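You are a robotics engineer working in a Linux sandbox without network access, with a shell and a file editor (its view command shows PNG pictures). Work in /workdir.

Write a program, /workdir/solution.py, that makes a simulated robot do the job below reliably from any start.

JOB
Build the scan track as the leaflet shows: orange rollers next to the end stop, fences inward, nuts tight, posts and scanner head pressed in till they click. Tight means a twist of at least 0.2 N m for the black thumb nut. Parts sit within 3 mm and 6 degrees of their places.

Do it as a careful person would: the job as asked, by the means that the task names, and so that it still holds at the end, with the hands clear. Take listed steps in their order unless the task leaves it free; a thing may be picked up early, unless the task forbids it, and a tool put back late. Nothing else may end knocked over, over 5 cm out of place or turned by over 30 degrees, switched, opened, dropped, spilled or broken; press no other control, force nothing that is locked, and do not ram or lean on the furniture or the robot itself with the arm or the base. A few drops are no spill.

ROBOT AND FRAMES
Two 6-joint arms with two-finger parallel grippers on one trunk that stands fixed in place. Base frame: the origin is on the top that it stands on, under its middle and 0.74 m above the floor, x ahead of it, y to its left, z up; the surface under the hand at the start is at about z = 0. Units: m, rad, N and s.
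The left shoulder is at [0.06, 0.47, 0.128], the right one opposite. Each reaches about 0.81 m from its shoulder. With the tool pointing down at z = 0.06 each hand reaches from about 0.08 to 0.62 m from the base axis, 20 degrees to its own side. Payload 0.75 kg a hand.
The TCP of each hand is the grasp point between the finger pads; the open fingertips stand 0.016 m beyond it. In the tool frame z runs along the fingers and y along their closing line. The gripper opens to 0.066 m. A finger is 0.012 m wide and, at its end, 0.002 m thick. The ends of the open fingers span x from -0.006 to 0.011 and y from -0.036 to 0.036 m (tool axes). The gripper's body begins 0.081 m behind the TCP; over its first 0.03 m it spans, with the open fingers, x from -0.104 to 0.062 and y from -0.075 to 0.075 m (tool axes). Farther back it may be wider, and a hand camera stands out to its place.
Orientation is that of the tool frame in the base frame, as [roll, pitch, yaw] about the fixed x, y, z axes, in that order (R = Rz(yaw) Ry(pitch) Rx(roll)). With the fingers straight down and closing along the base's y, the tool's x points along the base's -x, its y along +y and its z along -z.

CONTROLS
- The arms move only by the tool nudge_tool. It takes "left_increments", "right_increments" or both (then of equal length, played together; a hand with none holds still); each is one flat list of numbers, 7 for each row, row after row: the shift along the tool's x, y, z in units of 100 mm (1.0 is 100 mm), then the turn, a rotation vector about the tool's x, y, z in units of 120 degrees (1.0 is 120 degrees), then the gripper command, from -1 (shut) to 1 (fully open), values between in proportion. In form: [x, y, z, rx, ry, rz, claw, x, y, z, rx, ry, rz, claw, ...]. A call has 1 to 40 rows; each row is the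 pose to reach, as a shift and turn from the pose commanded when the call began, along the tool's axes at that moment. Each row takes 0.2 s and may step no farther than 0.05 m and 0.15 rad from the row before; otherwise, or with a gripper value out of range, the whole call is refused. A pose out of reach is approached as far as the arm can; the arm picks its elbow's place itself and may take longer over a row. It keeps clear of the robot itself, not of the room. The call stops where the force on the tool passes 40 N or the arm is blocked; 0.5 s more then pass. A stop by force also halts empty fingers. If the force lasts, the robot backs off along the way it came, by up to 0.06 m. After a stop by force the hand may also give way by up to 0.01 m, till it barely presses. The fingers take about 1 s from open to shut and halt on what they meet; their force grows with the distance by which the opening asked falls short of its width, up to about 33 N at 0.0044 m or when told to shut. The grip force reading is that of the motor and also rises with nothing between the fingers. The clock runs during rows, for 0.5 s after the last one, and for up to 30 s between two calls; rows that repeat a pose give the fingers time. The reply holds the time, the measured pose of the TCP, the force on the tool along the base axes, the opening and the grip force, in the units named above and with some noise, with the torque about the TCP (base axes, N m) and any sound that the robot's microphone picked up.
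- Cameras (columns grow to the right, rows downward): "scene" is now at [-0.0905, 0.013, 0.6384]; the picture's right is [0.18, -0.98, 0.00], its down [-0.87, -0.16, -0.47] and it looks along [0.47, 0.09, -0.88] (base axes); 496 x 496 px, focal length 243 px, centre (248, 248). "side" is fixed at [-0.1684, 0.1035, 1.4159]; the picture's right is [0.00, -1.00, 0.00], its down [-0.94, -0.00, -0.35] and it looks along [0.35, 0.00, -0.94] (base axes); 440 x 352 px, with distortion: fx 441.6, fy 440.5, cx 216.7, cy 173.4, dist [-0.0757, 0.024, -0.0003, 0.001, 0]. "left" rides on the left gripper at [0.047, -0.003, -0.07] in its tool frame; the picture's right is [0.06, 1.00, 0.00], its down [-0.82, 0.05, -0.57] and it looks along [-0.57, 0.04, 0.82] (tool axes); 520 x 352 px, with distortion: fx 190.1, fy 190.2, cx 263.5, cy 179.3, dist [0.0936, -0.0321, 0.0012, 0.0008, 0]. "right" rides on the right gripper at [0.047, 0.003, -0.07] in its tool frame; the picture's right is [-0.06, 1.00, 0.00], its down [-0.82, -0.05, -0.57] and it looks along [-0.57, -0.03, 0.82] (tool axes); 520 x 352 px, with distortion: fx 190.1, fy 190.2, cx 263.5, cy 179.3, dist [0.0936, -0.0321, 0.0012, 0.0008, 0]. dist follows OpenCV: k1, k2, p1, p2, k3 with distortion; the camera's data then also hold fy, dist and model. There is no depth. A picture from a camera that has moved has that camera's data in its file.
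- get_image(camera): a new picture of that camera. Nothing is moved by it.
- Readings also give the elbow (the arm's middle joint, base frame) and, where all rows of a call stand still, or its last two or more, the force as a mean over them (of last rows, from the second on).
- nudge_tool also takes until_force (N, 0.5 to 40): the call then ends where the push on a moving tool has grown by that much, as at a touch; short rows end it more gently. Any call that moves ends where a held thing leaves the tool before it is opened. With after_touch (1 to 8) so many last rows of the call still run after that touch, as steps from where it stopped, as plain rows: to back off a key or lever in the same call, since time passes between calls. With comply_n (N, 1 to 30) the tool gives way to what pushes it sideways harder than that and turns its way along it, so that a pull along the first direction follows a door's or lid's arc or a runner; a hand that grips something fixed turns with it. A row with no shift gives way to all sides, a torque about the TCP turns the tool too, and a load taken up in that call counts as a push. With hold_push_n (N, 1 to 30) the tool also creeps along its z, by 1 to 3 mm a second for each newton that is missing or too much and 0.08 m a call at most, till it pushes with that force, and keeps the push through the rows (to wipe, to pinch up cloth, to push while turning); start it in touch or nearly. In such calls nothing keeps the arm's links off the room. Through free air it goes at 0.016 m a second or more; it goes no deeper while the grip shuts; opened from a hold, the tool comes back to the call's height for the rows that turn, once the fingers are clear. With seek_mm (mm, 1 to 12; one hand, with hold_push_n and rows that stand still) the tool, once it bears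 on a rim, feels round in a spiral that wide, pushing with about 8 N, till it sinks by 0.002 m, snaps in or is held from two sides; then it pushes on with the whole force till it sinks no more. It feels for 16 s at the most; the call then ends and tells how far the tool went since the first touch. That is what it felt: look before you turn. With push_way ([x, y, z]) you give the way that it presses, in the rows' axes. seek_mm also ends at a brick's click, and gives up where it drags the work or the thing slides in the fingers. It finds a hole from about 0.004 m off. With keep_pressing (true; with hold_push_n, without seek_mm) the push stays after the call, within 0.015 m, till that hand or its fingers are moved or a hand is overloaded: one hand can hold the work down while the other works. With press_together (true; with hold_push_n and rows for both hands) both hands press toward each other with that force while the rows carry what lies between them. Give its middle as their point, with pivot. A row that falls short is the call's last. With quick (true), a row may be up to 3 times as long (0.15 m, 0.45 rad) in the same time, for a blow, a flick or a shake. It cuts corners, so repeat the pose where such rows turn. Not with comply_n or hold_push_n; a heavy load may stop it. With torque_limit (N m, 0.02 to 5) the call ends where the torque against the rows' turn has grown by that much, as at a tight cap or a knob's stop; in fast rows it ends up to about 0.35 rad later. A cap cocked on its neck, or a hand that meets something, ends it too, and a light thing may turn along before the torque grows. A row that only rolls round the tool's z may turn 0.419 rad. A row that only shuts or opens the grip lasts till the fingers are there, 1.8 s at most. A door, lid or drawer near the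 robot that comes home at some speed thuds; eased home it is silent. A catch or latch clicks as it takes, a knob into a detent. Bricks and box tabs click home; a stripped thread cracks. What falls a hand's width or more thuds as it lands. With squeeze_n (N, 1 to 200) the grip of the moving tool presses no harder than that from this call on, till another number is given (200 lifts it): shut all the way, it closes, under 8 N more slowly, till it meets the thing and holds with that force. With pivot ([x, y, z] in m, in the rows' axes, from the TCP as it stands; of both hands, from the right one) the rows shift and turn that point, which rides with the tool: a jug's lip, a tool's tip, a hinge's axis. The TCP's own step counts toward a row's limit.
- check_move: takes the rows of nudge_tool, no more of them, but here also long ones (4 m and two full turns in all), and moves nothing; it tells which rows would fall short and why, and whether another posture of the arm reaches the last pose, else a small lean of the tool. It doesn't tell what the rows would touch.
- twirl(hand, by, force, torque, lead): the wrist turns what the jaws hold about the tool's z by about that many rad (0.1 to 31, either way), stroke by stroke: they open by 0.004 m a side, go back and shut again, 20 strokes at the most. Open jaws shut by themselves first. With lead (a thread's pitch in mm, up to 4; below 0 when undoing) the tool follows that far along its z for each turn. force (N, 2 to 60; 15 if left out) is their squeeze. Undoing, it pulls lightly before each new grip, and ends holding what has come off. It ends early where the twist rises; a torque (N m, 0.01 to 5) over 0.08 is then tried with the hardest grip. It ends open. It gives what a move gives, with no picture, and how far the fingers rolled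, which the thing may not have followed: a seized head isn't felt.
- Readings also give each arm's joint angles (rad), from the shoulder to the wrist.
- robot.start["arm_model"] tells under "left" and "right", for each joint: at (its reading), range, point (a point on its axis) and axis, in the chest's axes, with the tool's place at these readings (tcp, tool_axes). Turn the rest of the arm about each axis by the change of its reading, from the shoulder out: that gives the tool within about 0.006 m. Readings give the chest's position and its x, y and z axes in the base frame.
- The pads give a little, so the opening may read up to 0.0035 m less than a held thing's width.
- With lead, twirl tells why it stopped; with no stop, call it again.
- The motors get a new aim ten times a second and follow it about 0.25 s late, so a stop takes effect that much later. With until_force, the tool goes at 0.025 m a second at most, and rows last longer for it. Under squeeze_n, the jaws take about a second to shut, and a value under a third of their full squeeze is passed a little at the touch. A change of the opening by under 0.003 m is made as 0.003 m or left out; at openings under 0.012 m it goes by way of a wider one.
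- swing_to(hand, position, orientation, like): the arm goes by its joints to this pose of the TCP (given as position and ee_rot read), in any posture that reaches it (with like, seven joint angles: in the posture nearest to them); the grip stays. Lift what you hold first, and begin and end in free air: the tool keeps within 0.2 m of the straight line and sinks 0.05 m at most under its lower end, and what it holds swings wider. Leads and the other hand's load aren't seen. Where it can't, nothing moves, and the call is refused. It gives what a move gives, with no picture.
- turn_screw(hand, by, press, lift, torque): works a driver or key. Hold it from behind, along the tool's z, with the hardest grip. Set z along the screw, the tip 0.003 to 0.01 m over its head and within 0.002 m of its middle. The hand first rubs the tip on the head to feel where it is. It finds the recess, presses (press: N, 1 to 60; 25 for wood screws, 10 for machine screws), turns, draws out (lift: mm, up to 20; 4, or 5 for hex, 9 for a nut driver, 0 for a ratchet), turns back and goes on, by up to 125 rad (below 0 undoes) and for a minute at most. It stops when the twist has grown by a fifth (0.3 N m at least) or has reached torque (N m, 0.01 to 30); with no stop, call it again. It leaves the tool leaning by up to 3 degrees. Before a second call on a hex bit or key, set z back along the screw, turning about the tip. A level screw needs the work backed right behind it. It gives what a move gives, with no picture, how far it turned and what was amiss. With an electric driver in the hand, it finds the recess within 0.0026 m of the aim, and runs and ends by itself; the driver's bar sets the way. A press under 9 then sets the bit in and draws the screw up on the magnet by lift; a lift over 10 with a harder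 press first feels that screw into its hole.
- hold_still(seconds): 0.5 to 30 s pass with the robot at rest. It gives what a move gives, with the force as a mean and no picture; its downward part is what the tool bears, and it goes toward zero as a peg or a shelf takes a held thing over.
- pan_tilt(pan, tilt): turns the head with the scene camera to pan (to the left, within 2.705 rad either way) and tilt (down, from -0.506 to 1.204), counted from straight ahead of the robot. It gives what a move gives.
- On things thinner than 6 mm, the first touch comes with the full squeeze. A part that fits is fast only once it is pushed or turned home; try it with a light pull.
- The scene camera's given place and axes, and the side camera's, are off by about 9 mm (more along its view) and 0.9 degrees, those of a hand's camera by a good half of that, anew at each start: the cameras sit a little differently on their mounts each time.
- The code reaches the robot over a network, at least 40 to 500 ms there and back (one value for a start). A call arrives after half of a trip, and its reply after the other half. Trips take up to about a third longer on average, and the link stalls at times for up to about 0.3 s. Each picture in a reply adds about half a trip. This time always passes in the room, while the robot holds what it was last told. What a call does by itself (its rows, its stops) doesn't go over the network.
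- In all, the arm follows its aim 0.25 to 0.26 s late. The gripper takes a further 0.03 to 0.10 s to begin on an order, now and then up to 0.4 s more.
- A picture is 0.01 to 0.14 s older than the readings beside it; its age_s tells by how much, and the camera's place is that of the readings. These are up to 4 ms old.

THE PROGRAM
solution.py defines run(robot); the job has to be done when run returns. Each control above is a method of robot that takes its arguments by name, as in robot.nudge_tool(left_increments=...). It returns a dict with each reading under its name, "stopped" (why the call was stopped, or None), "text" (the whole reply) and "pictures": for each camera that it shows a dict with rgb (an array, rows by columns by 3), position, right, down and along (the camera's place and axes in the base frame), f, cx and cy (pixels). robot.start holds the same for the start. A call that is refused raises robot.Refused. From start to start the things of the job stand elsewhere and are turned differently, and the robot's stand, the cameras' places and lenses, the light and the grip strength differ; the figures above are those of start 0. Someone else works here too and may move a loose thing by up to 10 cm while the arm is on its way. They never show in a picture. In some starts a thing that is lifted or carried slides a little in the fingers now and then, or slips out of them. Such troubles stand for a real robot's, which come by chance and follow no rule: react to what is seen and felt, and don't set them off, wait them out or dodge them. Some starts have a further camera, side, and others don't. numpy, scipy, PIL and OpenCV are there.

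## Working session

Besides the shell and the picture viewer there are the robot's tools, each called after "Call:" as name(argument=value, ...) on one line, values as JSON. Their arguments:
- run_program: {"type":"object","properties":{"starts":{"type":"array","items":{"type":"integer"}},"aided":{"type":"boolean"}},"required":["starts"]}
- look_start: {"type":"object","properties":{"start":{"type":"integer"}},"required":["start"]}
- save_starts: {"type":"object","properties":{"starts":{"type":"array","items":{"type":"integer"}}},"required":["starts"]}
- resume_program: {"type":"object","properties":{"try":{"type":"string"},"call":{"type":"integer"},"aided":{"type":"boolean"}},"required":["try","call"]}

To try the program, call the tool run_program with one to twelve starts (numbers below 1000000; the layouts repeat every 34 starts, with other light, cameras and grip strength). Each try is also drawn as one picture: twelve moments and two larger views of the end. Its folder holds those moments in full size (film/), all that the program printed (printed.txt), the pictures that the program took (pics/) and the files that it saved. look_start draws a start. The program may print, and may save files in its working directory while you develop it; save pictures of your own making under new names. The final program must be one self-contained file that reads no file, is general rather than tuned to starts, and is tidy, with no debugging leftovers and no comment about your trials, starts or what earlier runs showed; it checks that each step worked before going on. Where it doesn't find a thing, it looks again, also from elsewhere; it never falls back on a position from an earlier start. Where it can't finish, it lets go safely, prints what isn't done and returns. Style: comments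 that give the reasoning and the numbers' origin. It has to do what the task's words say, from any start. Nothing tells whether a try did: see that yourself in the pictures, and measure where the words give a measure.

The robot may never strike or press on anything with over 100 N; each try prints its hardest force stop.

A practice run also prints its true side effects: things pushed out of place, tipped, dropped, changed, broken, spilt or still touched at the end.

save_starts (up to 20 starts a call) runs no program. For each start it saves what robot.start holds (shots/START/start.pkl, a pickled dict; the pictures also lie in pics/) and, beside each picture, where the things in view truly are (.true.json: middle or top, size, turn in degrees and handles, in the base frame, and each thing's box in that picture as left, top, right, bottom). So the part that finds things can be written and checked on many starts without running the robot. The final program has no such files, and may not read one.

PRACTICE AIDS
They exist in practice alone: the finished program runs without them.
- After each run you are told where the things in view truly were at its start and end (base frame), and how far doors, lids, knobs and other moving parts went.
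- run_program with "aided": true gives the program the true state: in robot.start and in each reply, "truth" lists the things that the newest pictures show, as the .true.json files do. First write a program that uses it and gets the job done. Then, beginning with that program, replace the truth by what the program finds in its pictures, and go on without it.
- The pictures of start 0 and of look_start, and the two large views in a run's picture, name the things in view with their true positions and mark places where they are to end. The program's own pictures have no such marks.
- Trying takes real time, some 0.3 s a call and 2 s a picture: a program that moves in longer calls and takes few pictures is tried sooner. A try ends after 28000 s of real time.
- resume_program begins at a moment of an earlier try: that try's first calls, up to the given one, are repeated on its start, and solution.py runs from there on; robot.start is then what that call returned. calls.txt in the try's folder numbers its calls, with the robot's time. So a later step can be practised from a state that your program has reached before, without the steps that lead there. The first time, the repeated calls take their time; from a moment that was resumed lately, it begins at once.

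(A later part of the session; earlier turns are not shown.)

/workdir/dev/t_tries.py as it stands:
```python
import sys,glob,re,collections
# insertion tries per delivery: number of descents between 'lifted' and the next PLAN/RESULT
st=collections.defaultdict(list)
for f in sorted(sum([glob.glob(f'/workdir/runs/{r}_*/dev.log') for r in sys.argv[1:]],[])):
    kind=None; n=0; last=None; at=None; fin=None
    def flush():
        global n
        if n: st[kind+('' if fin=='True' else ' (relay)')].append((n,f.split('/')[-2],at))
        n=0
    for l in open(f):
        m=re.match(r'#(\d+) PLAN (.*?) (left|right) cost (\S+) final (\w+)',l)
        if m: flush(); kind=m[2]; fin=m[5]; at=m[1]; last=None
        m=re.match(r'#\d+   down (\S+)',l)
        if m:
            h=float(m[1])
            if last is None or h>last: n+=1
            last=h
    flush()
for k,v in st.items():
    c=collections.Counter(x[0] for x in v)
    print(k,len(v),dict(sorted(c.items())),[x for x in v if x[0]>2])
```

Call:
run_program(starts=[11,13,15,17,18,20,21,22,25,28,29,100])

```text
start 11: the program ran to its end; ended at 1692 s after 925 calls; force stops 1, the hardest at 40 N; side effects: none; picture: runs/022_start11/film.png
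truly, at the start (base frame, m): track frame middle [0.292, 0.095, 0.03], turned -92.0 degrees; steel roller middle [0.228, 0.39, 0.024], turned -180.0 degrees; steel roller middle [0.318, 0.39, 0.024], turned 0.0 degrees; steel roller middle [0.366, 0.39, 0.024], turned -180.0 degrees; steel roller middle [0.456, 0.39, 0.024], turned 0.0 degrees; steel roller middle [0.504, 0.39, 0.024], turned -180.0 degrees; brake roller middle [0.272, 0.39, 0.024], turned 0.0 degrees; brake roller middle [0.41, 0.39, 0.024], turned 0.0 degrees; end stop middle [0.547, -0.228, 0.033], turned -29.0 degrees; guide rail middle [0.474, 0.133, 0.015], turned -90.0 degrees; guide rail middle [0.516, 0.105, 0.015], turned -90.0 degrees; arch beam middle [0.145, -0.309, 0.008], turned -164.0 degrees; black thumb nut middle [0.129, -0.119, 0.007], turned -150.0 degrees; black thumb nut middle [0.122, -0.199, 0.007], turned 69.0 degrees; black thumb nut middle [0.188, -0.142, 0.007], turned 118.0 degrees; black thumb nut middle [0.214, -0.201, 0.007], turned 122.0 degrees
truly, at the end (base frame, m): track frame middle [0.292, 0.095, 0.03], turned -92.0 degrees; steel roller middle [0.297, 0.254, 0.038], turned 88.0 degrees; steel roller middle [0.295, 0.206, 0.038], turned -92.0 degrees; steel roller middle [0.293, 0.158, 0.038], turned 88.0 degrees; steel roller middle [0.292, 0.061, 0.038], turned -92.0 degrees; steel roller middle [0.292, 0.11, 0.038], turned 88.0 degrees; brake roller middle [0.289, -0.034, 0.038], turned -92.0 degrees; brake roller middle [0.289, 0.014, 0.038], turned -92.0 degrees; end stop middle [0.287, -0.075, 0.04], turned -92.0 degrees; guide rail middle [0.217, 0.111, 0.06], turned -92.0 degrees; guide rail middle [0.368, 0.107, 0.06], turned 88.0 degrees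; arch beam middle [0.293, 0.11, 0.155], turned 178.0 degrees; black thumb nut middle [0.213, -0.008, 0.058], turned -53.0 degrees; black thumb nut middle [0.372, 0.227, 0.058], turned 95.0 degrees; black thumb nut middle [0.22, 0.232, 0.058], turned -91.0 degrees; black thumb nut middle [0.365, -0.013, 0.058], turned -102.0 degrees
the nut is not where it was; trying again
the scan track is built

start 13: the program ran to its end; ended at 1802 s after 906 calls; force stops 0; side effects: none; picture: runs/022_start13/film.png
truly, at the start (base frame, m): track frame middle [0.195, 0.083, 0.03], turned 95.0 degrees; steel roller middle [0.228, 0.39, 0.024], turned -180.0 degrees; steel roller middle [0.318, 0.39, 0.024], turned 0.0 degrees; steel roller middle [0.366, 0.39, 0.024], turned -180.0 degrees; steel roller middle [0.456, 0.39, 0.024], turned 0.0 degrees; steel roller middle [0.504, 0.39, 0.024], turned -180.0 degrees; brake roller middle [0.272, 0.39, 0.024], turned 0.0 degrees; brake roller middle [0.41, 0.39, 0.024], turned 0.0 degrees; end stop middle [0.522, -0.251, 0.033], turned 5.0 degrees; guide rail middle [0.414, 0.122, 0.015], turned -72.0 degrees; guide rail middle [0.516, 0.105, 0.015], turned -90.0 degrees; arch beam middle [0.366, -0.369, 0.008], turned 180.0 degrees; black thumb nut middle [0.298, -0.262, 0.007], turned 125.0 degrees; black thumb nut middle [0.149, -0.211, 0.007], turned -80.0 degrees; black thumb nut middle [0.358, -0.191, 0.007], turned 91.0 degrees; black thumb nut middle [0.227, -0.199, 0.007], turned 153.0 degrees
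truly, at the end (base frame, m): track frame middle [0.195, 0.082, 0.03], turned 95.0 degrees; steel roller middle [0.194, 0.116, 0.038], turned -85.0 degrees; steel roller middle [0.2, 0.02, 0.038], turned 95.0 degrees; steel roller middle [0.197, 0.068, 0.038], turned -85.0 degrees; steel roller middle [0.206, -0.028, 0.038], turned 95.0 degrees; steel roller middle [0.209, -0.076, 0.038], turned -85.0 degrees; brake roller middle [0.19, 0.164, 0.038], turned -85.0 degrees; brake roller middle [0.186, 0.211, 0.038], turned 95.0 degrees; end stop middle [0.181, 0.25, 0.04], turned 95.0 degrees; guide rail middle [0.121, 0.061, 0.06], turned -85.0 degrees; guide rail middle [0.272, 0.074, 0.06], turned 95.0 degrees; arch beam middle [0.198, 0.068, 0.155], turned 5.0 degrees; black thumb nut middle [0.262, 0.193, 0.058], turned -104.0 degrees; black thumb nut middle [0.111, 0.181, 0.058], turned -101.0 degrees; black thumb nut middle [0.131, -0.058, 0.058], turned 131.0 degrees; black thumb nut middle [0.282, -0.046, 0.058], turned 18.0 degrees
the rail is not where it was; trying again
the scan track is built

start 15: the program ran to its end; ended at 1651 s after 916 calls; force stops 0; side effects: none; picture: runs/022_start15/film.png
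truly, at the start (base frame, m): track frame middle [0.285, 0.004, 0.03], turned -87.0 degrees; steel roller middle [0.228, 0.29, 0.024], turned -180.0 degrees; steel roller middle [0.318, 0.29, 0.024], turned 0.0 degrees; steel roller middle [0.366, 0.29, 0.024], turned -180.0 degrees; steel roller middle [0.456, 0.29, 0.024], turned 0.0 degrees; steel roller middle [0.504, 0.29, 0.024], turned -180.0 degrees; brake roller middle [0.272, 0.29, 0.024], turned 0.0 degrees; brake roller middle [0.41, 0.29, 0.024], turned 0.0 degrees; end stop middle [0.597, -0.283, 0.033], turned 87.0 degrees; guide rail middle [0.46, -0.026, 0.015], turned -92.0 degrees; guide rail middle [0.516, 0.005, 0.015], turned -90.0 degrees; arch beam middle [0.426, -0.479, 0.008], turned 23.0 degrees; black thumb nut middle [0.123, -0.15, 0.007], turned 98.0 degrees; black thumb nut middle [0.203, -0.29, 0.007], turned 35.0 degrees; black thumb nut middle [0.235, -0.234, 0.007], turned -64.0 degrees; black thumb nut middle [0.308, -0.326, 0.007], turned 121.0 degrees
truly, at the end (base frame, m): track frame middle [0.285, 0.004, 0.03], turned -87.0 degrees; steel roller middle [0.284, 0.018, 0.038], turned -87.0 degrees; steel roller middle [0.287, -0.029, 0.038], turned 93.0 degrees; steel roller middle [0.283, 0.067, 0.038], turned -87.0 degrees; steel roller middle [0.278, 0.162, 0.038], turned 93.0 degrees; steel roller middle [0.28, 0.115, 0.038], turned -87.0 degrees; brake roller middle [0.289, -0.078, 0.038], turned 93.0 degrees; brake roller middle [0.291, -0.125, 0.038], turned -87.0 degrees; end stop middle [0.293, -0.165, 0.04], turned 93.0 degrees; guide rail middle [0.209, 0.016, 0.06], turned -87.0 degrees; guide rail middle [0.36, 0.023, 0.06], turned 93.0 degrees; arch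 beam middle [0.285, 0.02, 0.155], turned -177.0 degrees; black thumb nut middle [0.202, 0.135, 0.058], turned 66.0 degrees; black thumb nut middle [0.366, -0.097, 0.058], turned -112.0 degrees; black thumb nut middle [0.354, 0.142, 0.058], turned -125.0 degrees; black thumb nut middle [0.214, -0.105, 0.058], turned -30.0 degrees
the scan track is built

start 17: the program ran to its end; ended at 1522 s after 919 calls; force stops 0; side effects: none; picture: runs/022_start17/film.png
truly, at the start (base frame, m): track frame middle [0.216, 0.03, 0.03], turned -96.0 degrees; steel roller middle [0.278, 0.34, 0.024], turned 180.0 degrees; steel roller middle [0.368, 0.34, 0.024], turned 0.0 degrees; steel roller middle [0.416, 0.34, 0.024], turned 180.0 degrees; steel roller middle [0.506, 0.34, 0.024], turned 0.0 degrees; steel roller middle [0.554, 0.34, 0.024], turned 180.0 degrees; brake roller middle [0.322, 0.34, 0.024], turned 0.0 degrees; brake roller middle [0.46, 0.34, 0.024], turned 0.0 degrees; end stop middle [0.591, -0.285, 0.033], turned -100.0 degrees; guide rail middle [0.474, 0.051, 0.015], turned -84.0 degrees; guide rail middle [0.537, 0.032, 0.015], turned -90.0 degrees; arch beam middle [0.404, -0.187, 0.008], turned -95.0 degrees; black thumb nut middle [0.227, -0.221, 0.007], turned 109.0 degrees; black thumb nut middle [0.279, -0.296, 0.007], turned -178.0 degrees; black thumb nut middle [0.322, -0.206, 0.007], turned 90.0 degrees; black thumb nut middle [0.325, -0.252, 0.007], turned 78.0 degrees
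truly, at the end (base frame, m): track frame middle [0.215, 0.03, 0.03], turned -96.0 degrees; steel roller middle [0.21, -0.003, 0.038], turned -96.0 degrees; steel roller middle [0.232, 0.188, 0.038], turned 84.0 degrees; steel roller middle [0.228, 0.14, 0.038], turned 84.0 degrees; steel roller middle [0.222, 0.093, 0.038], turned -96.0 degrees; steel roller middle [0.217, 0.044, 0.038], turned 84.0 degrees; brake roller middle [0.2, -0.098, 0.038], turned 84.0 degrees; brake roller middle [0.208, -0.051, 0.038], turned -96.0 degrees; end stop middle [0.198, -0.139, 0.04], turned -96.0 degrees; guide rail middle [0.141, 0.052, 0.06], turned -96.0 degrees; guide rail middle [0.292, 0.036, 0.06], turned 84.0 degrees; arch beam middle [0.217, 0.046, 0.155], turned -6.0 degrees; black thumb nut middle [0.305, 0.156, 0.058], turned 60.0 degrees; black thumb nut middle [0.28, -0.083, 0.058], turned 49.0 degrees; black thumb nut middle [0.128, -0.067, 0.058], turned -12.0 degrees; black thumb nut middle [0.153, 0.172, 0.058], turned -25.0 degrees
the scan track is built

start 18: the program ran to its end; ended at 1539 s after 916 calls; force stops 0; side effects: none; picture: runs/022_start18/film.png
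truly, at the start (base frame, m): track frame middle [0.3, -0.06, 0.03], turned -90.0 degrees; steel roller middle [0.228, 0.24, 0.024], turned 180.0 degrees; steel roller middle [0.318, 0.24, 0.024], turned 0.0 degrees; steel roller middle [0.366, 0.24, 0.024], turned 180.0 degrees; steel roller middle [0.456, 0.24, 0.024], turned 0.0 degrees; steel roller middle [0.504, 0.24, 0.024], turned 180.0 degrees; brake roller middle [0.272, 0.24, 0.024], turned 0.0 degrees; brake roller middle [0.41, 0.24, 0.024], turned 0.0 degrees; end stop middle [0.547, -0.389, 0.033], turned -47.0 degrees; guide rail middle [0.463, -0.029, 0.015], turned -88.0 degrees; guide rail middle [0.516, -0.045, 0.015], turned -90.0 degrees; arch beam middle [0.344, -0.401, 0.008], turned -84.0 degrees; black thumb nut middle [0.113, -0.248, 0.007], turned 180.0 degrees; black thumb nut middle [0.172, -0.278, 0.007], turned 14.0 degrees; black thumb nut middle [0.269, -0.319, 0.007], turned 126.0 degrees; black thumb nut middle [0.279, -0.375, 0.007], turned 75.0 degrees
truly, at the end (base frame, m): track frame middle [0.3, -0.06, 0.03], turned -90.0 degrees; steel roller middle [0.3, -0.093, 0.038], turned -90.0 degrees; steel roller middle [0.3, 0.099, 0.038], turned 90.0 degrees; steel roller middle [0.298, 0.002, 0.038], turned -90.0 degrees; steel roller middle [0.298, 0.051, 0.038], turned 90.0 degrees; steel roller middle [0.3, -0.046, 0.038], turned -90.0 degrees; brake roller middle [0.301, -0.141, 0.038], turned -90.0 degrees; brake roller middle [0.3, -0.189, 0.038], turned -90.0 degrees; end stop middle [0.3, -0.229, 0.04], turned -90.0 degrees; guide rail middle [0.223, -0.046, 0.06], turned -90.0 degrees; guide rail middle [0.376, -0.045, 0.06], turned 90.0 degrees; arch beam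 middle [0.299, -0.046, 0.155], turned 0.0 degrees; black thumb nut middle [0.375, 0.075, 0.058], turned 173.0 degrees; black thumb nut middle [0.376, -0.165, 0.058], turned 86.0 degrees; black thumb nut middle [0.224, -0.165, 0.058], turned -125.0 degrees; black thumb nut middle [0.223, 0.075, 0.058], turned 158.0 degrees
the nut is not where it was; trying again
the scan track is built

start 20: the program ran to its end; ended at 1664 s after 934 calls; force stops 1, the hardest at 40 N; side effects: none; picture: runs/022_start20/film.png
truly, at the start (base frame, m): track frame middle [0.357, 0.012, 0.03], turned -89.0 degrees; steel roller middle [0.278, 0.29, 0.024], turned 180.0 degrees; steel roller middle [0.368, 0.29, 0.024], turned 0.0 degrees; steel roller middle [0.416, 0.29, 0.024], turned 180.0 degrees; steel roller middle [0.506, 0.29, 0.024], turned 0.0 degrees; steel roller middle [0.554, 0.29, 0.024], turned 180.0 degrees; brake roller middle [0.322, 0.29, 0.024], turned 0.0 degrees; brake roller middle [0.46, 0.29, 0.024], turned 0.0 degrees; end stop middle [0.624, -0.312, 0.033], turned -113.0 degrees; guide rail middle [0.522, -0.055, 0.015], turned -91.0 degrees; guide rail middle [0.566, 0.005, 0.015], turned -90.0 degrees; arch beam middle [0.323, -0.447, 0.008], turned -171.0 degrees; black thumb nut middle [0.177, -0.183, 0.007], turned -154.0 degrees; black thumb nut middle [0.194, -0.331, 0.007], turned 121.0 degrees; black thumb nut middle [0.356, -0.259, 0.007], turned 101.0 degrees; black thumb nut middle [0.359, -0.358, 0.007], turned -37.0 degrees
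truly, at the end (base frame, m): track frame middle [0.357, 0.012, 0.03], turned -89.0 degrees; steel roller middle [0.356, 0.028, 0.038], turned -89.0 degrees; steel roller middle [0.356, 0.076, 0.038], turned 91.0 degrees; steel roller middle [0.356, 0.123, 0.038], turned -89.0 degrees; steel roller middle [0.354, 0.171, 0.038], turned -88.0 degrees; steel roller middle [0.358, -0.021, 0.038], turned 91.0 degrees; brake roller middle [0.36, -0.117, 0.038], turned -89.0 degrees; brake roller middle [0.36, -0.069, 0.038], turned 91.0 degrees; end stop middle [0.362, -0.157, 0.04], turned -89.0 degrees; guide rail middle [0.281, 0.026, 0.06], turned -89.0 degrees; guide rail middle [0.433, 0.028, 0.06], turned 91.0 degrees; arch beam middle [0.358, 0.028, 0.155], turned 1.0 degrees; black thumb nut middle [0.278, 0.145, 0.058], turned 164.0 degrees; black thumb nut middle [0.43, 0.149, 0.058], turned 64.0 degrees; black thumb nut middle [0.436, -0.091, 0.057], turned -137.0 degrees; black thumb nut middle [0.284, -0.095, 0.058], turned -138.0 degrees
the post did not click; trying again
the scan track is built

start 21: the program ran to its end; ended at 1813 s after 930 calls; force stops 0; side effects: none; picture: runs/022_start21/film.png
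truly, at the start (base frame, m): track frame middle [0.298, 0.012, 0.03], turned -90.0 degrees; steel roller middle [0.228, 0.29, 0.024], turned 180.0 degrees; steel roller middle [0.318, 0.29, 0.024], turned 0.0 degrees; steel roller middle [0.366, 0.29, 0.024], turned 180.0 degrees; steel roller middle [0.456, 0.29, 0.024], turned 0.0 degrees; steel roller middle [0.504, 0.29, 0.024], turned 180.0 degrees; brake roller middle [0.272, 0.29, 0.024], turned 0.0 degrees; brake roller middle [0.41, 0.29, 0.024], turned 0.0 degrees; end stop middle [0.557, -0.325, 0.033], turned 176.0 degrees; guide rail middle [0.46, -0.006, 0.015], turned -86.0 degrees; guide rail middle [0.511, -0.002, 0.015], turned -90.0 degrees; arch beam middle [0.49, -0.486, 0.008], turned -12.0 degrees; black thumb nut middle [0.129, -0.22, 0.007], turned -128.0 degrees; black thumb nut middle [0.155, -0.289, 0.007], turned 173.0 degrees; black thumb nut middle [0.182, -0.231, 0.007], turned 150.0 degrees; black thumb nut middle [0.347, -0.212, 0.007], turned 83.0 degrees
truly, at the end (base frame, m): track frame middle [0.297, 0.012, 0.03], turned -90.0 degrees; steel roller middle [0.297, -0.022, 0.038], turned -90.0 degrees; steel roller middle [0.297, 0.026, 0.038], turned 90.0 degrees; steel roller middle [0.297, 0.074, 0.038], turned -90.0 degrees; steel roller middle [0.296, 0.171, 0.038], turned 90.0 degrees; steel roller middle [0.297, 0.122, 0.038], turned -90.0 degrees; brake roller middle [0.297, -0.118, 0.038], turned -90.0 degrees; brake roller middle [0.298, -0.07, 0.038], turned 90.0 degrees; end stop middle [0.297, -0.158, 0.04], turned -90.0 degrees; guide rail middle [0.221, 0.027, 0.06], turned -90.0 degrees; guide rail middle [0.372, 0.027, 0.06], turned 90.0 degrees; arch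 beam middle [0.296, 0.026, 0.155], turned -180.0 degrees; black thumb nut middle [0.373, 0.147, 0.058], turned -68.0 degrees; black thumb nut middle [0.221, 0.147, 0.058], turned -169.0 degrees; black thumb nut middle [0.373, -0.093, 0.058], turned 154.0 degrees; black thumb nut middle [0.221, -0.093, 0.058], turned 160.0 degrees
the scan track is built

start 22: the program ran to its end; ended at 1952 s after 972 calls; force stops 0; side effects: none; picture: runs/022_start22/film.png
truly, at the start (base frame, m): track frame middle [0.335, 0.012, 0.03], turned -90.0 degrees; steel roller middle [0.278, 0.29, 0.024], turned 180.0 degrees; steel roller middle [0.368, 0.29, 0.024], turned 0.0 degrees; steel roller middle [0.416, 0.29, 0.024], turned 180.0 degrees; steel roller middle [0.506, 0.29, 0.024], turned 0.0 degrees; steel roller middle [0.554, 0.29, 0.024], turned 180.0 degrees; brake roller middle [0.322, 0.29, 0.024], turned 0.0 degrees; brake roller middle [0.46, 0.29, 0.024], turned 0.0 degrees; end stop middle [0.566, -0.323, 0.033], turned 5.0 degrees; guide rail middle [0.501, 0.009, 0.015], turned -86.0 degrees; guide rail middle [0.566, 0.005, 0.015], turned -90.0 degrees; arch beam middle [0.396, -0.359, 0.008], turned -89.0 degrees; black thumb nut middle [0.19, -0.313, 0.007], turned -168.0 degrees; black thumb nut middle [0.149, -0.218, 0.007], turned -94.0 degrees; black thumb nut middle [0.233, -0.266, 0.007], turned 78.0 degrees; black thumb nut middle [0.328, -0.362, 0.007], turned 78.0 degrees
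truly, at the end (base frame, m): track frame middle [0.333, 0.012, 0.03], turned -90.0 degrees; steel roller middle [0.334, -0.022, 0.038], turned -90.0 degrees; steel roller middle [0.333, 0.026, 0.038], turned 90.0 degrees; steel roller middle [0.334, 0.074, 0.038], turned -90.0 degrees; steel roller middle [0.333, 0.123, 0.038], turned 90.0 degrees; steel roller middle [0.332, 0.171, 0.038], turned 90.0 degrees; brake roller middle [0.335, -0.117, 0.038], turned -90.0 degrees; brake roller middle [0.334, -0.069, 0.038], turned -90.0 degrees; end stop middle [0.334, -0.157, 0.04], turned -90.0 degrees; guide rail middle [0.257, 0.027, 0.06], turned -90.0 degrees; guide rail middle [0.408, 0.027, 0.06], turned 90.0 degrees; arch beam middle [0.333, 0.027, 0.155], turned -180.0 degrees; black thumb nut middle [0.257, 0.147, 0.058], turned 93.0 degrees; black thumb nut middle [0.258, -0.093, 0.058], turned 91.0 degrees; black thumb nut middle [0.409, 0.147, 0.058], turned -154.0 degrees; black thumb nut middle [0.41, -0.093, 0.058], turned -47.0 degrees
the scan track is built

start 25: the program ran to its end; ended at 1771 s after 979 calls; force stops 1, the hardest at 40 N; side effects: none; picture: runs/022_start25/film.png
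truly, at the start (base frame, m): track frame middle [0.283, 0.134, 0.03], turned -93.0 degrees; steel roller middle [0.228, 0.44, 0.024], turned 180.0 degrees; steel roller middle [0.318, 0.44, 0.024], turned 0.0 degrees; steel roller middle [0.366, 0.44, 0.024], turned 180.0 degrees; steel roller middle [0.456, 0.44, 0.024], turned 0.0 degrees; steel roller middle [0.504, 0.44, 0.024], turned 180.0 degrees; brake roller middle [0.272, 0.44, 0.024], turned 0.0 degrees; brake roller middle [0.41, 0.44, 0.024], turned 0.0 degrees; end stop middle [0.551, -0.216, 0.033], turned -6.0 degrees; guide rail middle [0.468, 0.153, 0.015], turned -88.0 degrees; guide rail middle [0.516, 0.155, 0.015], turned -90.0 degrees; arch beam middle [0.35, -0.231, 0.008], turned -97.0 degrees; black thumb nut middle [0.198, -0.152, 0.007], turned 4.0 degrees; black thumb nut middle [0.084, -0.196, 0.007], turned -76.0 degrees; black thumb nut middle [0.185, -0.101, 0.007], turned 103.0 degrees; black thumb nut middle [0.249, -0.122, 0.007], turned 91.0 degrees
truly, at the end (base frame, m): track frame middle [0.282, 0.135, 0.03], turned -93.0 degrees; steel roller middle [0.289, 0.294, 0.038], turned -92.0 degrees; steel roller middle [0.285, 0.198, 0.038], turned 88.0 degrees; steel roller middle [0.288, 0.246, 0.038], turned -93.0 degrees; steel roller middle [0.283, 0.15, 0.038], turned 87.0 degrees; steel roller middle [0.28, 0.101, 0.038], turned -93.0 degrees; brake roller middle [0.279, 0.054, 0.038], turned 88.0 degrees; brake roller middle [0.277, 0.006, 0.038], turned 87.0 degrees; end stop middle [0.273, -0.034, 0.04], turned -93.0 degrees; guide rail middle [0.207, 0.153, 0.06], turned -93.0 degrees; guide rail middle [0.359, 0.145, 0.06], turned 87.0 degrees; arch beam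 middle [0.284, 0.15, 0.155], turned -3.0 degrees; black thumb nut middle [0.353, 0.026, 0.058], turned 18.0 degrees; black thumb nut middle [0.201, 0.033, 0.058], turned 112.0 degrees; black thumb nut middle [0.364, 0.266, 0.058], turned -30.0 degrees; black thumb nut middle [0.212, 0.273, 0.058], turned -97.0 degrees
the nut is not where it was; trying again
the scan track is built

start 28: the program ran to its end; ended at 1450 s after 908 calls; force stops 0; side effects: none; picture: runs/022_start28/film.png
truly, at the start (base frame, m): track frame middle [0.285, -0.057, 0.03], turned -83.0 degrees; steel roller middle [0.228, 0.24, 0.024], turned -180.0 degrees; steel roller middle [0.318, 0.24, 0.024], turned 0.0 degrees; steel roller middle [0.366, 0.24, 0.024], turned -180.0 degrees; steel roller middle [0.456, 0.24, 0.024], turned 0.0 degrees; steel roller middle [0.504, 0.24, 0.024], turned -180.0 degrees; brake roller middle [0.272, 0.24, 0.024], turned 0.0 degrees; brake roller middle [0.41, 0.24, 0.024], turned 0.0 degrees; end stop middle [0.525, -0.387, 0.033], turned 8.0 degrees; guide rail middle [0.462, -0.04, 0.015], turned -92.0 degrees; guide rail middle [0.516, -0.045, 0.015], turned -90.0 degrees; arch beam middle [0.349, -0.44, 0.008], turned 95.0 degrees; black thumb nut middle [0.098, -0.328, 0.007], turned 107.0 degrees; black thumb nut middle [0.228, -0.437, 0.007], turned 66.0 degrees; black thumb nut middle [0.291, -0.304, 0.007], turned 82.0 degrees; black thumb nut middle [0.236, -0.356, 0.007], turned 60.0 degrees
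truly, at the end (base frame, m): track frame middle [0.285, -0.058, 0.03], turned -83.0 degrees; steel roller middle [0.283, -0.043, 0.038], turned -83.0 degrees; steel roller middle [0.277, 0.005, 0.038], turned 97.0 degrees; steel roller middle [0.288, -0.09, 0.038], turned -83.0 degrees; steel roller middle [0.267, 0.101, 0.038], turned 97.0 degrees; steel roller middle [0.272, 0.053, 0.038], turned -83.0 degrees; brake roller middle [0.3, -0.186, 0.038], turned -83.0 degrees; brake roller middle [0.295, -0.138, 0.038], turned -83.0 degrees; end stop middle [0.305, -0.225, 0.04], turned -83.0 degrees; guide rail middle [0.207, -0.052, 0.06], turned -83.0 degrees; guide rail middle [0.358, -0.035, 0.06], turned 96.0 degrees; arch beam middle [0.282, -0.042, 0.155], turned 7.0 degrees; black thumb nut middle [0.221, -0.171, 0.058], turned -161.0 degrees; black thumb nut middle [0.372, -0.153, 0.058], turned -117.0 degrees; black thumb nut middle [0.194, 0.067, 0.058], turned 119.0 degrees; black thumb nut middle [0.344, 0.085, 0.058], turned -145.0 degrees
the scan track is built

start 29: the program ran to its end; ended at 1860 s after 977 calls; force stops 0; side effects: none; picture: runs/022_start29/film.png
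truly, at the start (base frame, m): track frame middle [0.263, 0.101, 0.03], turned -94.0 degrees; steel roller middle [0.228, 0.39, 0.024], turned -180.0 degrees; steel roller middle [0.318, 0.39, 0.024], turned 0.0 degrees; steel roller middle [0.366, 0.39, 0.024], turned -180.0 degrees; steel roller middle [0.456, 0.39, 0.024], turned 0.0 degrees; steel roller middle [0.504, 0.39, 0.024], turned -180.0 degrees; brake roller middle [0.272, 0.39, 0.024], turned 0.0 degrees; brake roller middle [0.41, 0.39, 0.024], turned 0.0 degrees; end stop middle [0.552, -0.274, 0.033], turned 137.0 degrees; guide rail middle [0.432, 0.121, 0.015], turned -91.0 degrees; guide rail middle [0.487, 0.082, 0.015], turned -88.0 degrees; arch beam middle [0.345, -0.245, 0.008], turned -90.0 degrees; black thumb nut middle [0.139, -0.171, 0.007], turned 107.0 degrees; black thumb nut middle [0.11, -0.257, 0.007], turned 14.0 degrees; black thumb nut middle [0.291, -0.158, 0.007], turned 11.0 degrees; black thumb nut middle [0.25, -0.302, 0.007], turned 117.0 degrees
truly, at the end (base frame, m): track frame middle [0.262, 0.101, 0.03], turned -94.0 degrees; steel roller middle [0.272, 0.26, 0.038], turned 86.0 degrees; steel roller middle [0.267, 0.164, 0.038], turned 86.0 degrees; steel roller middle [0.263, 0.116, 0.038], turned -94.0 degrees; steel roller middle [0.27, 0.212, 0.038], turned 86.0 degrees; steel roller middle [0.259, 0.068, 0.038], turned -94.0 degrees; brake roller middle [0.256, 0.02, 0.038], turned 86.0 degrees; brake roller middle [0.252, -0.028, 0.038], turned 86.0 degrees; end stop middle [0.25, -0.067, 0.04], turned 86.0 degrees; guide rail middle [0.186, 0.12, 0.06], turned -94.0 degrees; guide rail middle [0.338, 0.11, 0.06], turned 86.0 degrees; arch beam middle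 [0.261, 0.116, 0.155], turned 176.0 degrees; black thumb nut middle [0.195, 0.241, 0.058], turned 102.0 degrees; black thumb nut middle [0.347, 0.231, 0.058], turned -36.0 degrees; black thumb nut middle [0.33, -0.009, 0.058], turned -125.0 degrees; black thumb nut middle [0.179, 0.002, 0.058], turned -142.0 degrees
the post did not click; trying again
the post did not click; trying again
the scan track is built

start 100: the program ran to its end; ended at 1661 s after 958 calls; force stops 0; side effects: none; picture: runs/022_start100/film.png
truly, at the start (base frame, m): track frame middle [0.35, -0.06, 0.03], turned -90.0 degrees; steel roller middle [0.278, 0.24, 0.024], turned -180.0 degrees; steel roller middle [0.368, 0.24, 0.024], turned 0.0 degrees; steel roller middle [0.416, 0.24, 0.024], turned -180.0 degrees; steel roller middle [0.506, 0.24, 0.024], turned 0.0 degrees; steel roller middle [0.554, 0.24, 0.024], turned -180.0 degrees; brake roller middle [0.322, 0.24, 0.024], turned 0.0 degrees; brake roller middle [0.46, 0.24, 0.024], turned 0.0 degrees; end stop middle [0.682, -0.401, 0.033], turned -29.0 degrees; guide rail middle [0.51, -0.083, 0.015], turned -91.0 degrees; guide rail middle [0.559, -0.024, 0.015], turned -90.0 degrees; arch beam middle [0.399, -0.383, 0.008], turned -86.0 degrees; black thumb nut middle [0.179, -0.18, 0.007], turned -78.0 degrees; black thumb nut middle [0.243, -0.29, 0.007], turned 10.0 degrees; black thumb nut middle [0.298, -0.344, 0.007], turned 110.0 degrees; black thumb nut middle [0.192, -0.361, 0.007], turned -57.0 degrees
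truly, at the end (base frame, m): track frame middle [0.35, -0.06, 0.03], turned -90.0 degrees; steel roller middle [0.351, -0.092, 0.038], turned -90.0 degrees; steel roller middle [0.349, 0.004, 0.038], turned 90.0 degrees; steel roller middle [0.35, 0.099, 0.038], turned -90.0 degrees; steel roller middle [0.35, 0.051, 0.038], turned 90.0 degrees; steel roller middle [0.352, -0.045, 0.038], turned -90.0 degrees; brake roller middle [0.352, -0.189, 0.038], turned -90.0 degrees; brake roller middle [0.351, -0.141, 0.038], turned -90.0 degrees; end stop middle [0.351, -0.228, 0.04], turned -90.0 degrees; guide rail middle [0.275, -0.044, 0.06], turned -90.0 degrees; guide rail middle [0.426, -0.044, 0.06], turned 90.0 degrees; arch beam middle [0.351, -0.044, 0.155], turned 0.0 degrees; black thumb nut middle [0.274, 0.075, 0.058], turned -77.0 degrees; black thumb nut middle [0.427, -0.164, 0.058], turned 41.0 degrees; black thumb nut middle [0.426, 0.076, 0.058], turned -106.0 degrees; black thumb nut middle [0.275, -0.165, 0.058], turned 105.0 degrees
the steel roller is not where it was; trying again
the scan track is built
```

```bash
cd /workdir; for r in runs/022_*; do echo "== $r"; grep -E "STOPPED|TROUBLE|REFUSED|thud|crack|END" $r/dev.log | grep -v "torque\|twist" | cut -c1-200; done; python3 dev/t_tries.py 022
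```

```text
== runs/022_start100
#98 TROUBLE the steel roller is not where it was
#958 END real 2183 s
== runs/022_start11
#562 STOPPED nudge_tool stopped in row 2 (right hand): the force on the tool passed its limit at 40 N (the readings are from after the stop); the commanded pose is now the measured one
#641 TROUBLE the nut is not where it was
#925 END real 2097 s
== runs/022_start13
#315 TROUBLE the rail is not where it was
#906 END real 2421 s
== runs/022_start15
#916 END real 2125 s
== runs/022_start17
#919 END real 2062 s
== runs/022_start18
#496 TROUBLE the nut is not where it was
#916 END real 2092 s
== runs/022_start20
#822 STOPPED nudge_tool stopped in row 3 (left hand): the force on the tool passed its limit at 40 N (the readings are from after the stop); the commanded pose is now the measured one
#826 TROUBLE the post did not click
#934 END real 2207 s
== runs/022_start21
#391 STOPPED nudge_tool stopped in row 2 (left hand): the held thing left the tool; the commanded pose is now the measured one
#930 END real 2288 s
== runs/022_start22
#972 END real 2447 s
== runs/022_start25
#472 STOPPED nudge_tool stopped in row 2 (left hand): the force on the tool passed its limit at 40 N (the readings are from after the stop); the commanded pose is now the measured one
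#563 TROUBLE the nut is not where it was
#979 END real 2212 s
== runs/022_start28
#908 END real 1948 s
== runs/022_start29
#835 TROUBLE the post did not click
#856 TROUBLE the post did not click
#977 END real 2313 s
steel roller 60 {1: 59, 2: 1} []
orange roller 25 {1: 21, 2: 2, 3: 2} [(3, '022_start17', '186'), (3, '022_start18', '207')]
orange roller (relay) 1 {1: 1} []
end stop 12 {1: 12} []
rail 24 {1: 21, 3: 2, 8: 1} [(3, '022_start100', '310'), (3, '022_start11', '287'), (8, '022_start22', '264')]
rail (relay) 3 {1: 3} []
nut (relay) 24 {1: 24} []
nut 48 {1: 41, 2: 6, 3: 1} [(3, '022_start15', '462')]
post 24 {1: 20, 2: 2, 3: 1, 4: 1} [(4, '022_start25', '806'), (3, '022_start29', '766')]
beam 12 {1: 12} []
scanner head 12 {1: 10, 2: 2} []
beam (relay) 3 {1: 3} []
end stop (relay) 1 {1: 1} []
```

View /workdir/runs/022_start29/film.png

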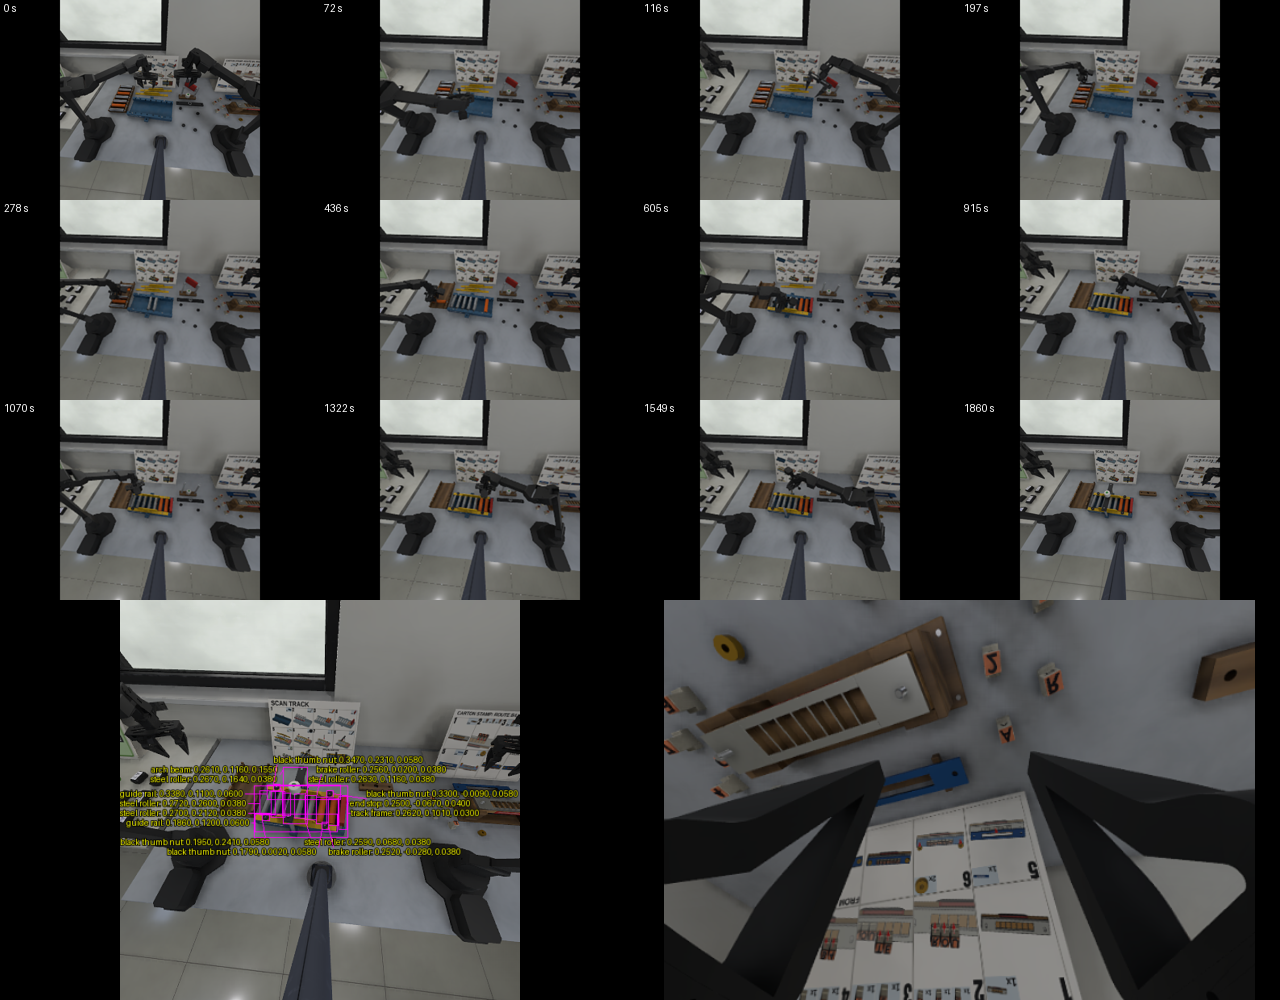

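```bash
cd /workdir && cat tools/lg.sh; echo; tools/lg.sh 022_start11 545 575 150; echo; tools/lg.sh 022_start25 455 485 150; echo; tools/lg.sh 022_start21 380 396 150
```

```text
#!/bin/bash
# lg.sh run from to [width]
awk -F'[# ]' -v a=$2 -v b=$3 '$2>=a && $2<=b' /workdir/runs/$1/dev.log | sed -e 's/ sd \[[^]]*\]//' -e 's/nudge_tool //' -e 's/(the readings are from after the stop); the commanded pose is now the measured one//' | cut -c1-${4:-170}

#548   fit nut (213.8 -202.6 -0.7|yaw 30.1 tilt 0.0) moved [-0.4 0.1 -0.9|0.0 -0.1 -0.0] score 0.52 [0.52 0.66 0.53] col 1.00
#551   fit nut (214.0 -202.7 -0.6|yaw 30.1 tilt 0.0) moved [0.2 -0.2 0.0|-0.0 0.0 -0.0] score 0.56 [0.56 0.66 0.6 ] col 1.00
#553   pick 24 [ 0.06  0.29 -0.7 ] [-1.2 -2.7 -0.7]
#555   pick 10 [0.73 0.46 2.86] [ 1.6  2.4 -1.6]
#556   pick 0 [ 0.35 -0.68 -1.61] [-0.6  0.3  0.7]
#557   closed 24.8 32.9 [-0.4 -0.7 1.7|0.1 0.1 0.1] [0.02 0.34 3.98]
#558   lifted 24.8 [-0.1 -0.2 -1.6]
#560   fit frame (294.2 92.0 4.5|yaw -92.0 tilt 0.1) moved [-1.1 -0.8 0.2|0.0 -0.0 0.2] score 0.42 [0.43 0.42 0.46] col 0.11
#560   fit nut (364.6 -15.9 77.1|yaw 178.2 tilt 0.9) moved [-0.2 -0.4 2.8|0.0 0.7 -0.0] score 0.57 [0.57 0.62 0.58] col 0.82
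#561   down 17.5 [-0.77 -3.29 12.09] [-3.3 -3.8  0.8]
#562 STOPPED stopped in row 2 (right hand): the force on the tool passed its limit at 40 N 
#562   down 12.5 [-1.    0.77  9.23] [0.5 0.9 0.1]
#564   first turn 4.98 [-0.9 -2.6  2.5] 0.05
#565   pull 3 0.2 [  1.6   3.1 -15. ]
#569 RESULT nut [0.0 0.0 8.4|0.0 -0.0 0.0]
#569 PLAN nut right cost 5.8 final False (366.3 -15.6 79.1|yaw -2.0 tilt 179.9) None
#572   fit frame (294.1 91.7 4.5|yaw -92.1 tilt 0.1) moved [0.3 -0.1 -0.1|0.1 0.0 -0.1] score 0.33 [0.51 0.33 0.53] col 0.05
#572   fit nut (366.0 -16.0 57.6|yaw -92.1 tilt 0.1) moved [-0.0 -0.0 -1.6|-0.0 -0.0 -0.0] score 0.46 [0.6  0.46 0.44] col 0.85
#575   fit frame (294.1 91.6 4.6|yaw -92.1 tilt 0.2) moved [0.0 0.1 0.1|0.1 0.0 -0.0] score 0.36 [0.46 0.36 0.52] col 0.08
#575   fit nut (365.9 -16.0 57.4|yaw -92.1 tilt 0.2) moved [-0.0 -0.1 -1.0|-0.0 0.0 0.0] score 0.50 [0.61 0.5  0.49] col 0.92

#457   fit nut (148.5 -74.9 -1.1|yaw -120.0 tilt 0.0) moved [1.1 -1.4 -0.3|0.0 0.1 0.0] score 0.58 [0.58 0.61 0.58] col 0.98
#460   fit nut (148.5 -75.0 -1.0|yaw -120.0 tilt 0.1) moved [0.0 0.0 0.2|0.0 0.0 -0.0] score 0.60 [0.6  0.66 0.63] col 1.00
#462   pick 24 [-0.05  1.13 -2.09] [-0.4 -1.1  2.1]
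#463   pick 10 [ 0.44 -0.18 -0.98] [-0.8  0.1  1.8]
#464   pick 0 [ 0.38 -0.23  1.04] [ 0.3 -0.5  1.8]
#465   closed 24.8 32.5 [0.1 0.4 0.4|-0.1 -0.1 0.1] [ 0.23 -1.63  4.54]
#466   lifted 24.8 [ 0.5 -0.6 -2.5]
#469   fit frame (286.9 136.5 5.8|yaw -92.6 tilt 0.1) moved [0.1 -0.5 0.4|0.0 0.0 0.1] score 0.19 [0.19 0.63 0.57] col 0.15
#469   fit nut (219.6 273.2 86.2|yaw 72.0 tilt 1.9) moved [0.5 0.4 1.7|0.0 0.5 0.0] score 0.53 [0.53 0.56 0.5 ] col 0.85
#470   down 17.5 [ 0.53 -1.05 19.66] [0.3 0.  1.7]
#471   down 12.5 [-0.65 -0.04 12.04] [0.4 0.3 1.1]
#472 STOPPED stopped in row 2 (left hand): the force on the tool passed its limit at 40 N 
#472   down 8.5 [-1.2   1.56  8.49] [-0.2 -0.3 -1.5]
#474   first turn 4.94 [ 1.5 -3.1 -4.3] 0.02
#475   pull 3 1.3 [  4.1  -7.  -25.5]
#479 RESULT nut [0.0 -0.0 8.4|0.0 -0.0 0.0]
#479 PLAN nut left cost 4.8 final False (218.0 275.0 79.9|yaw -107.7 tilt 179.9) None
#482   fit frame (286.6 135.5 5.9|yaw -92.5 tilt 0.1) moved [1.1 -0.8 0.5|0.0 0.0 0.2] score 0.50 [0.5  0.62 0.64] col 0.20
#482   fit nut (216.7 275.7 58.9|yaw -92.5 tilt 0.1) moved [-2.0 0.1 -1.5|0.0 0.0 0.0] score 0.45 [0.45 0.47 0.45] col 0.72
#484   fit frame (287.2 135.9 6.0|yaw -92.6 tilt 0.1) moved [-0.4 0.6 0.1|-0.0 0.0 -0.1] score 0.63 [0.63 0.72 0.58] col 0.19
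#484   fit nut (216.9 276.2 57.7|yaw -92.6 tilt 0.0) moved [-2.0 -0.8 -1.9|0.0 -0.0 -0.0] score 0.54 [0.56 0.54 0.56] col 0.89
#485   pick 24 [-1.09 -0.2  -0.88] [ 0.2 -0.9  2.9]

#381   fit frame (291.3 11.8 5.0|yaw -89.7 tilt 0.1) moved [0.3 1.0 0.1|-0.0 0.0 -0.0] score 0.55 [0.55 0.72 0.66] col 0.19
#381   fit nut (366.7 147.9 57.8|yaw -89.7 tilt 0.0) moved [-0.6 0.2 -1.5|-0.0 0.0 0.0] score 0.44 [0.53 0.44 0.51] col 0.81
#384   fit frame (290.4 12.2 4.8|yaw -89.6 tilt 0.1) moved [-0.4 -0.9 -0.2|0.0 -0.0 0.1] score 0.55 [0.55 0.67 0.52] col 0.19
#384   fit nut (366.6 148.3 57.1|yaw -89.6 tilt 0.1) moved [-0.5 1.1 -0.9|-0.0 -0.0 -0.0] score 0.52 [0.59 0.52 0.6 ] col 0.84
#386   pick 24 [ 0.59  1.31 -1.04] [ 2.3 -3.7 -0.4]
#387   pick 10 [-0.53  1.04 -0.51] [ 0.4 -0.4  0.9]
#388   pick 0 [-1.23 -0.   -0.81] [ 0.9 -0.3  1.5]
#391 STOPPED stopped in row 2 (left hand): the held thing left the tool; the commanded pose is now the measured one
#392   regrip [ 0.76 -0.6   0.66] 25.1 [ 0.52 -0.15  0.54]
#393   stroke 10.6 True 0.05 25.1 [-0.3  0.3  0.8]
```

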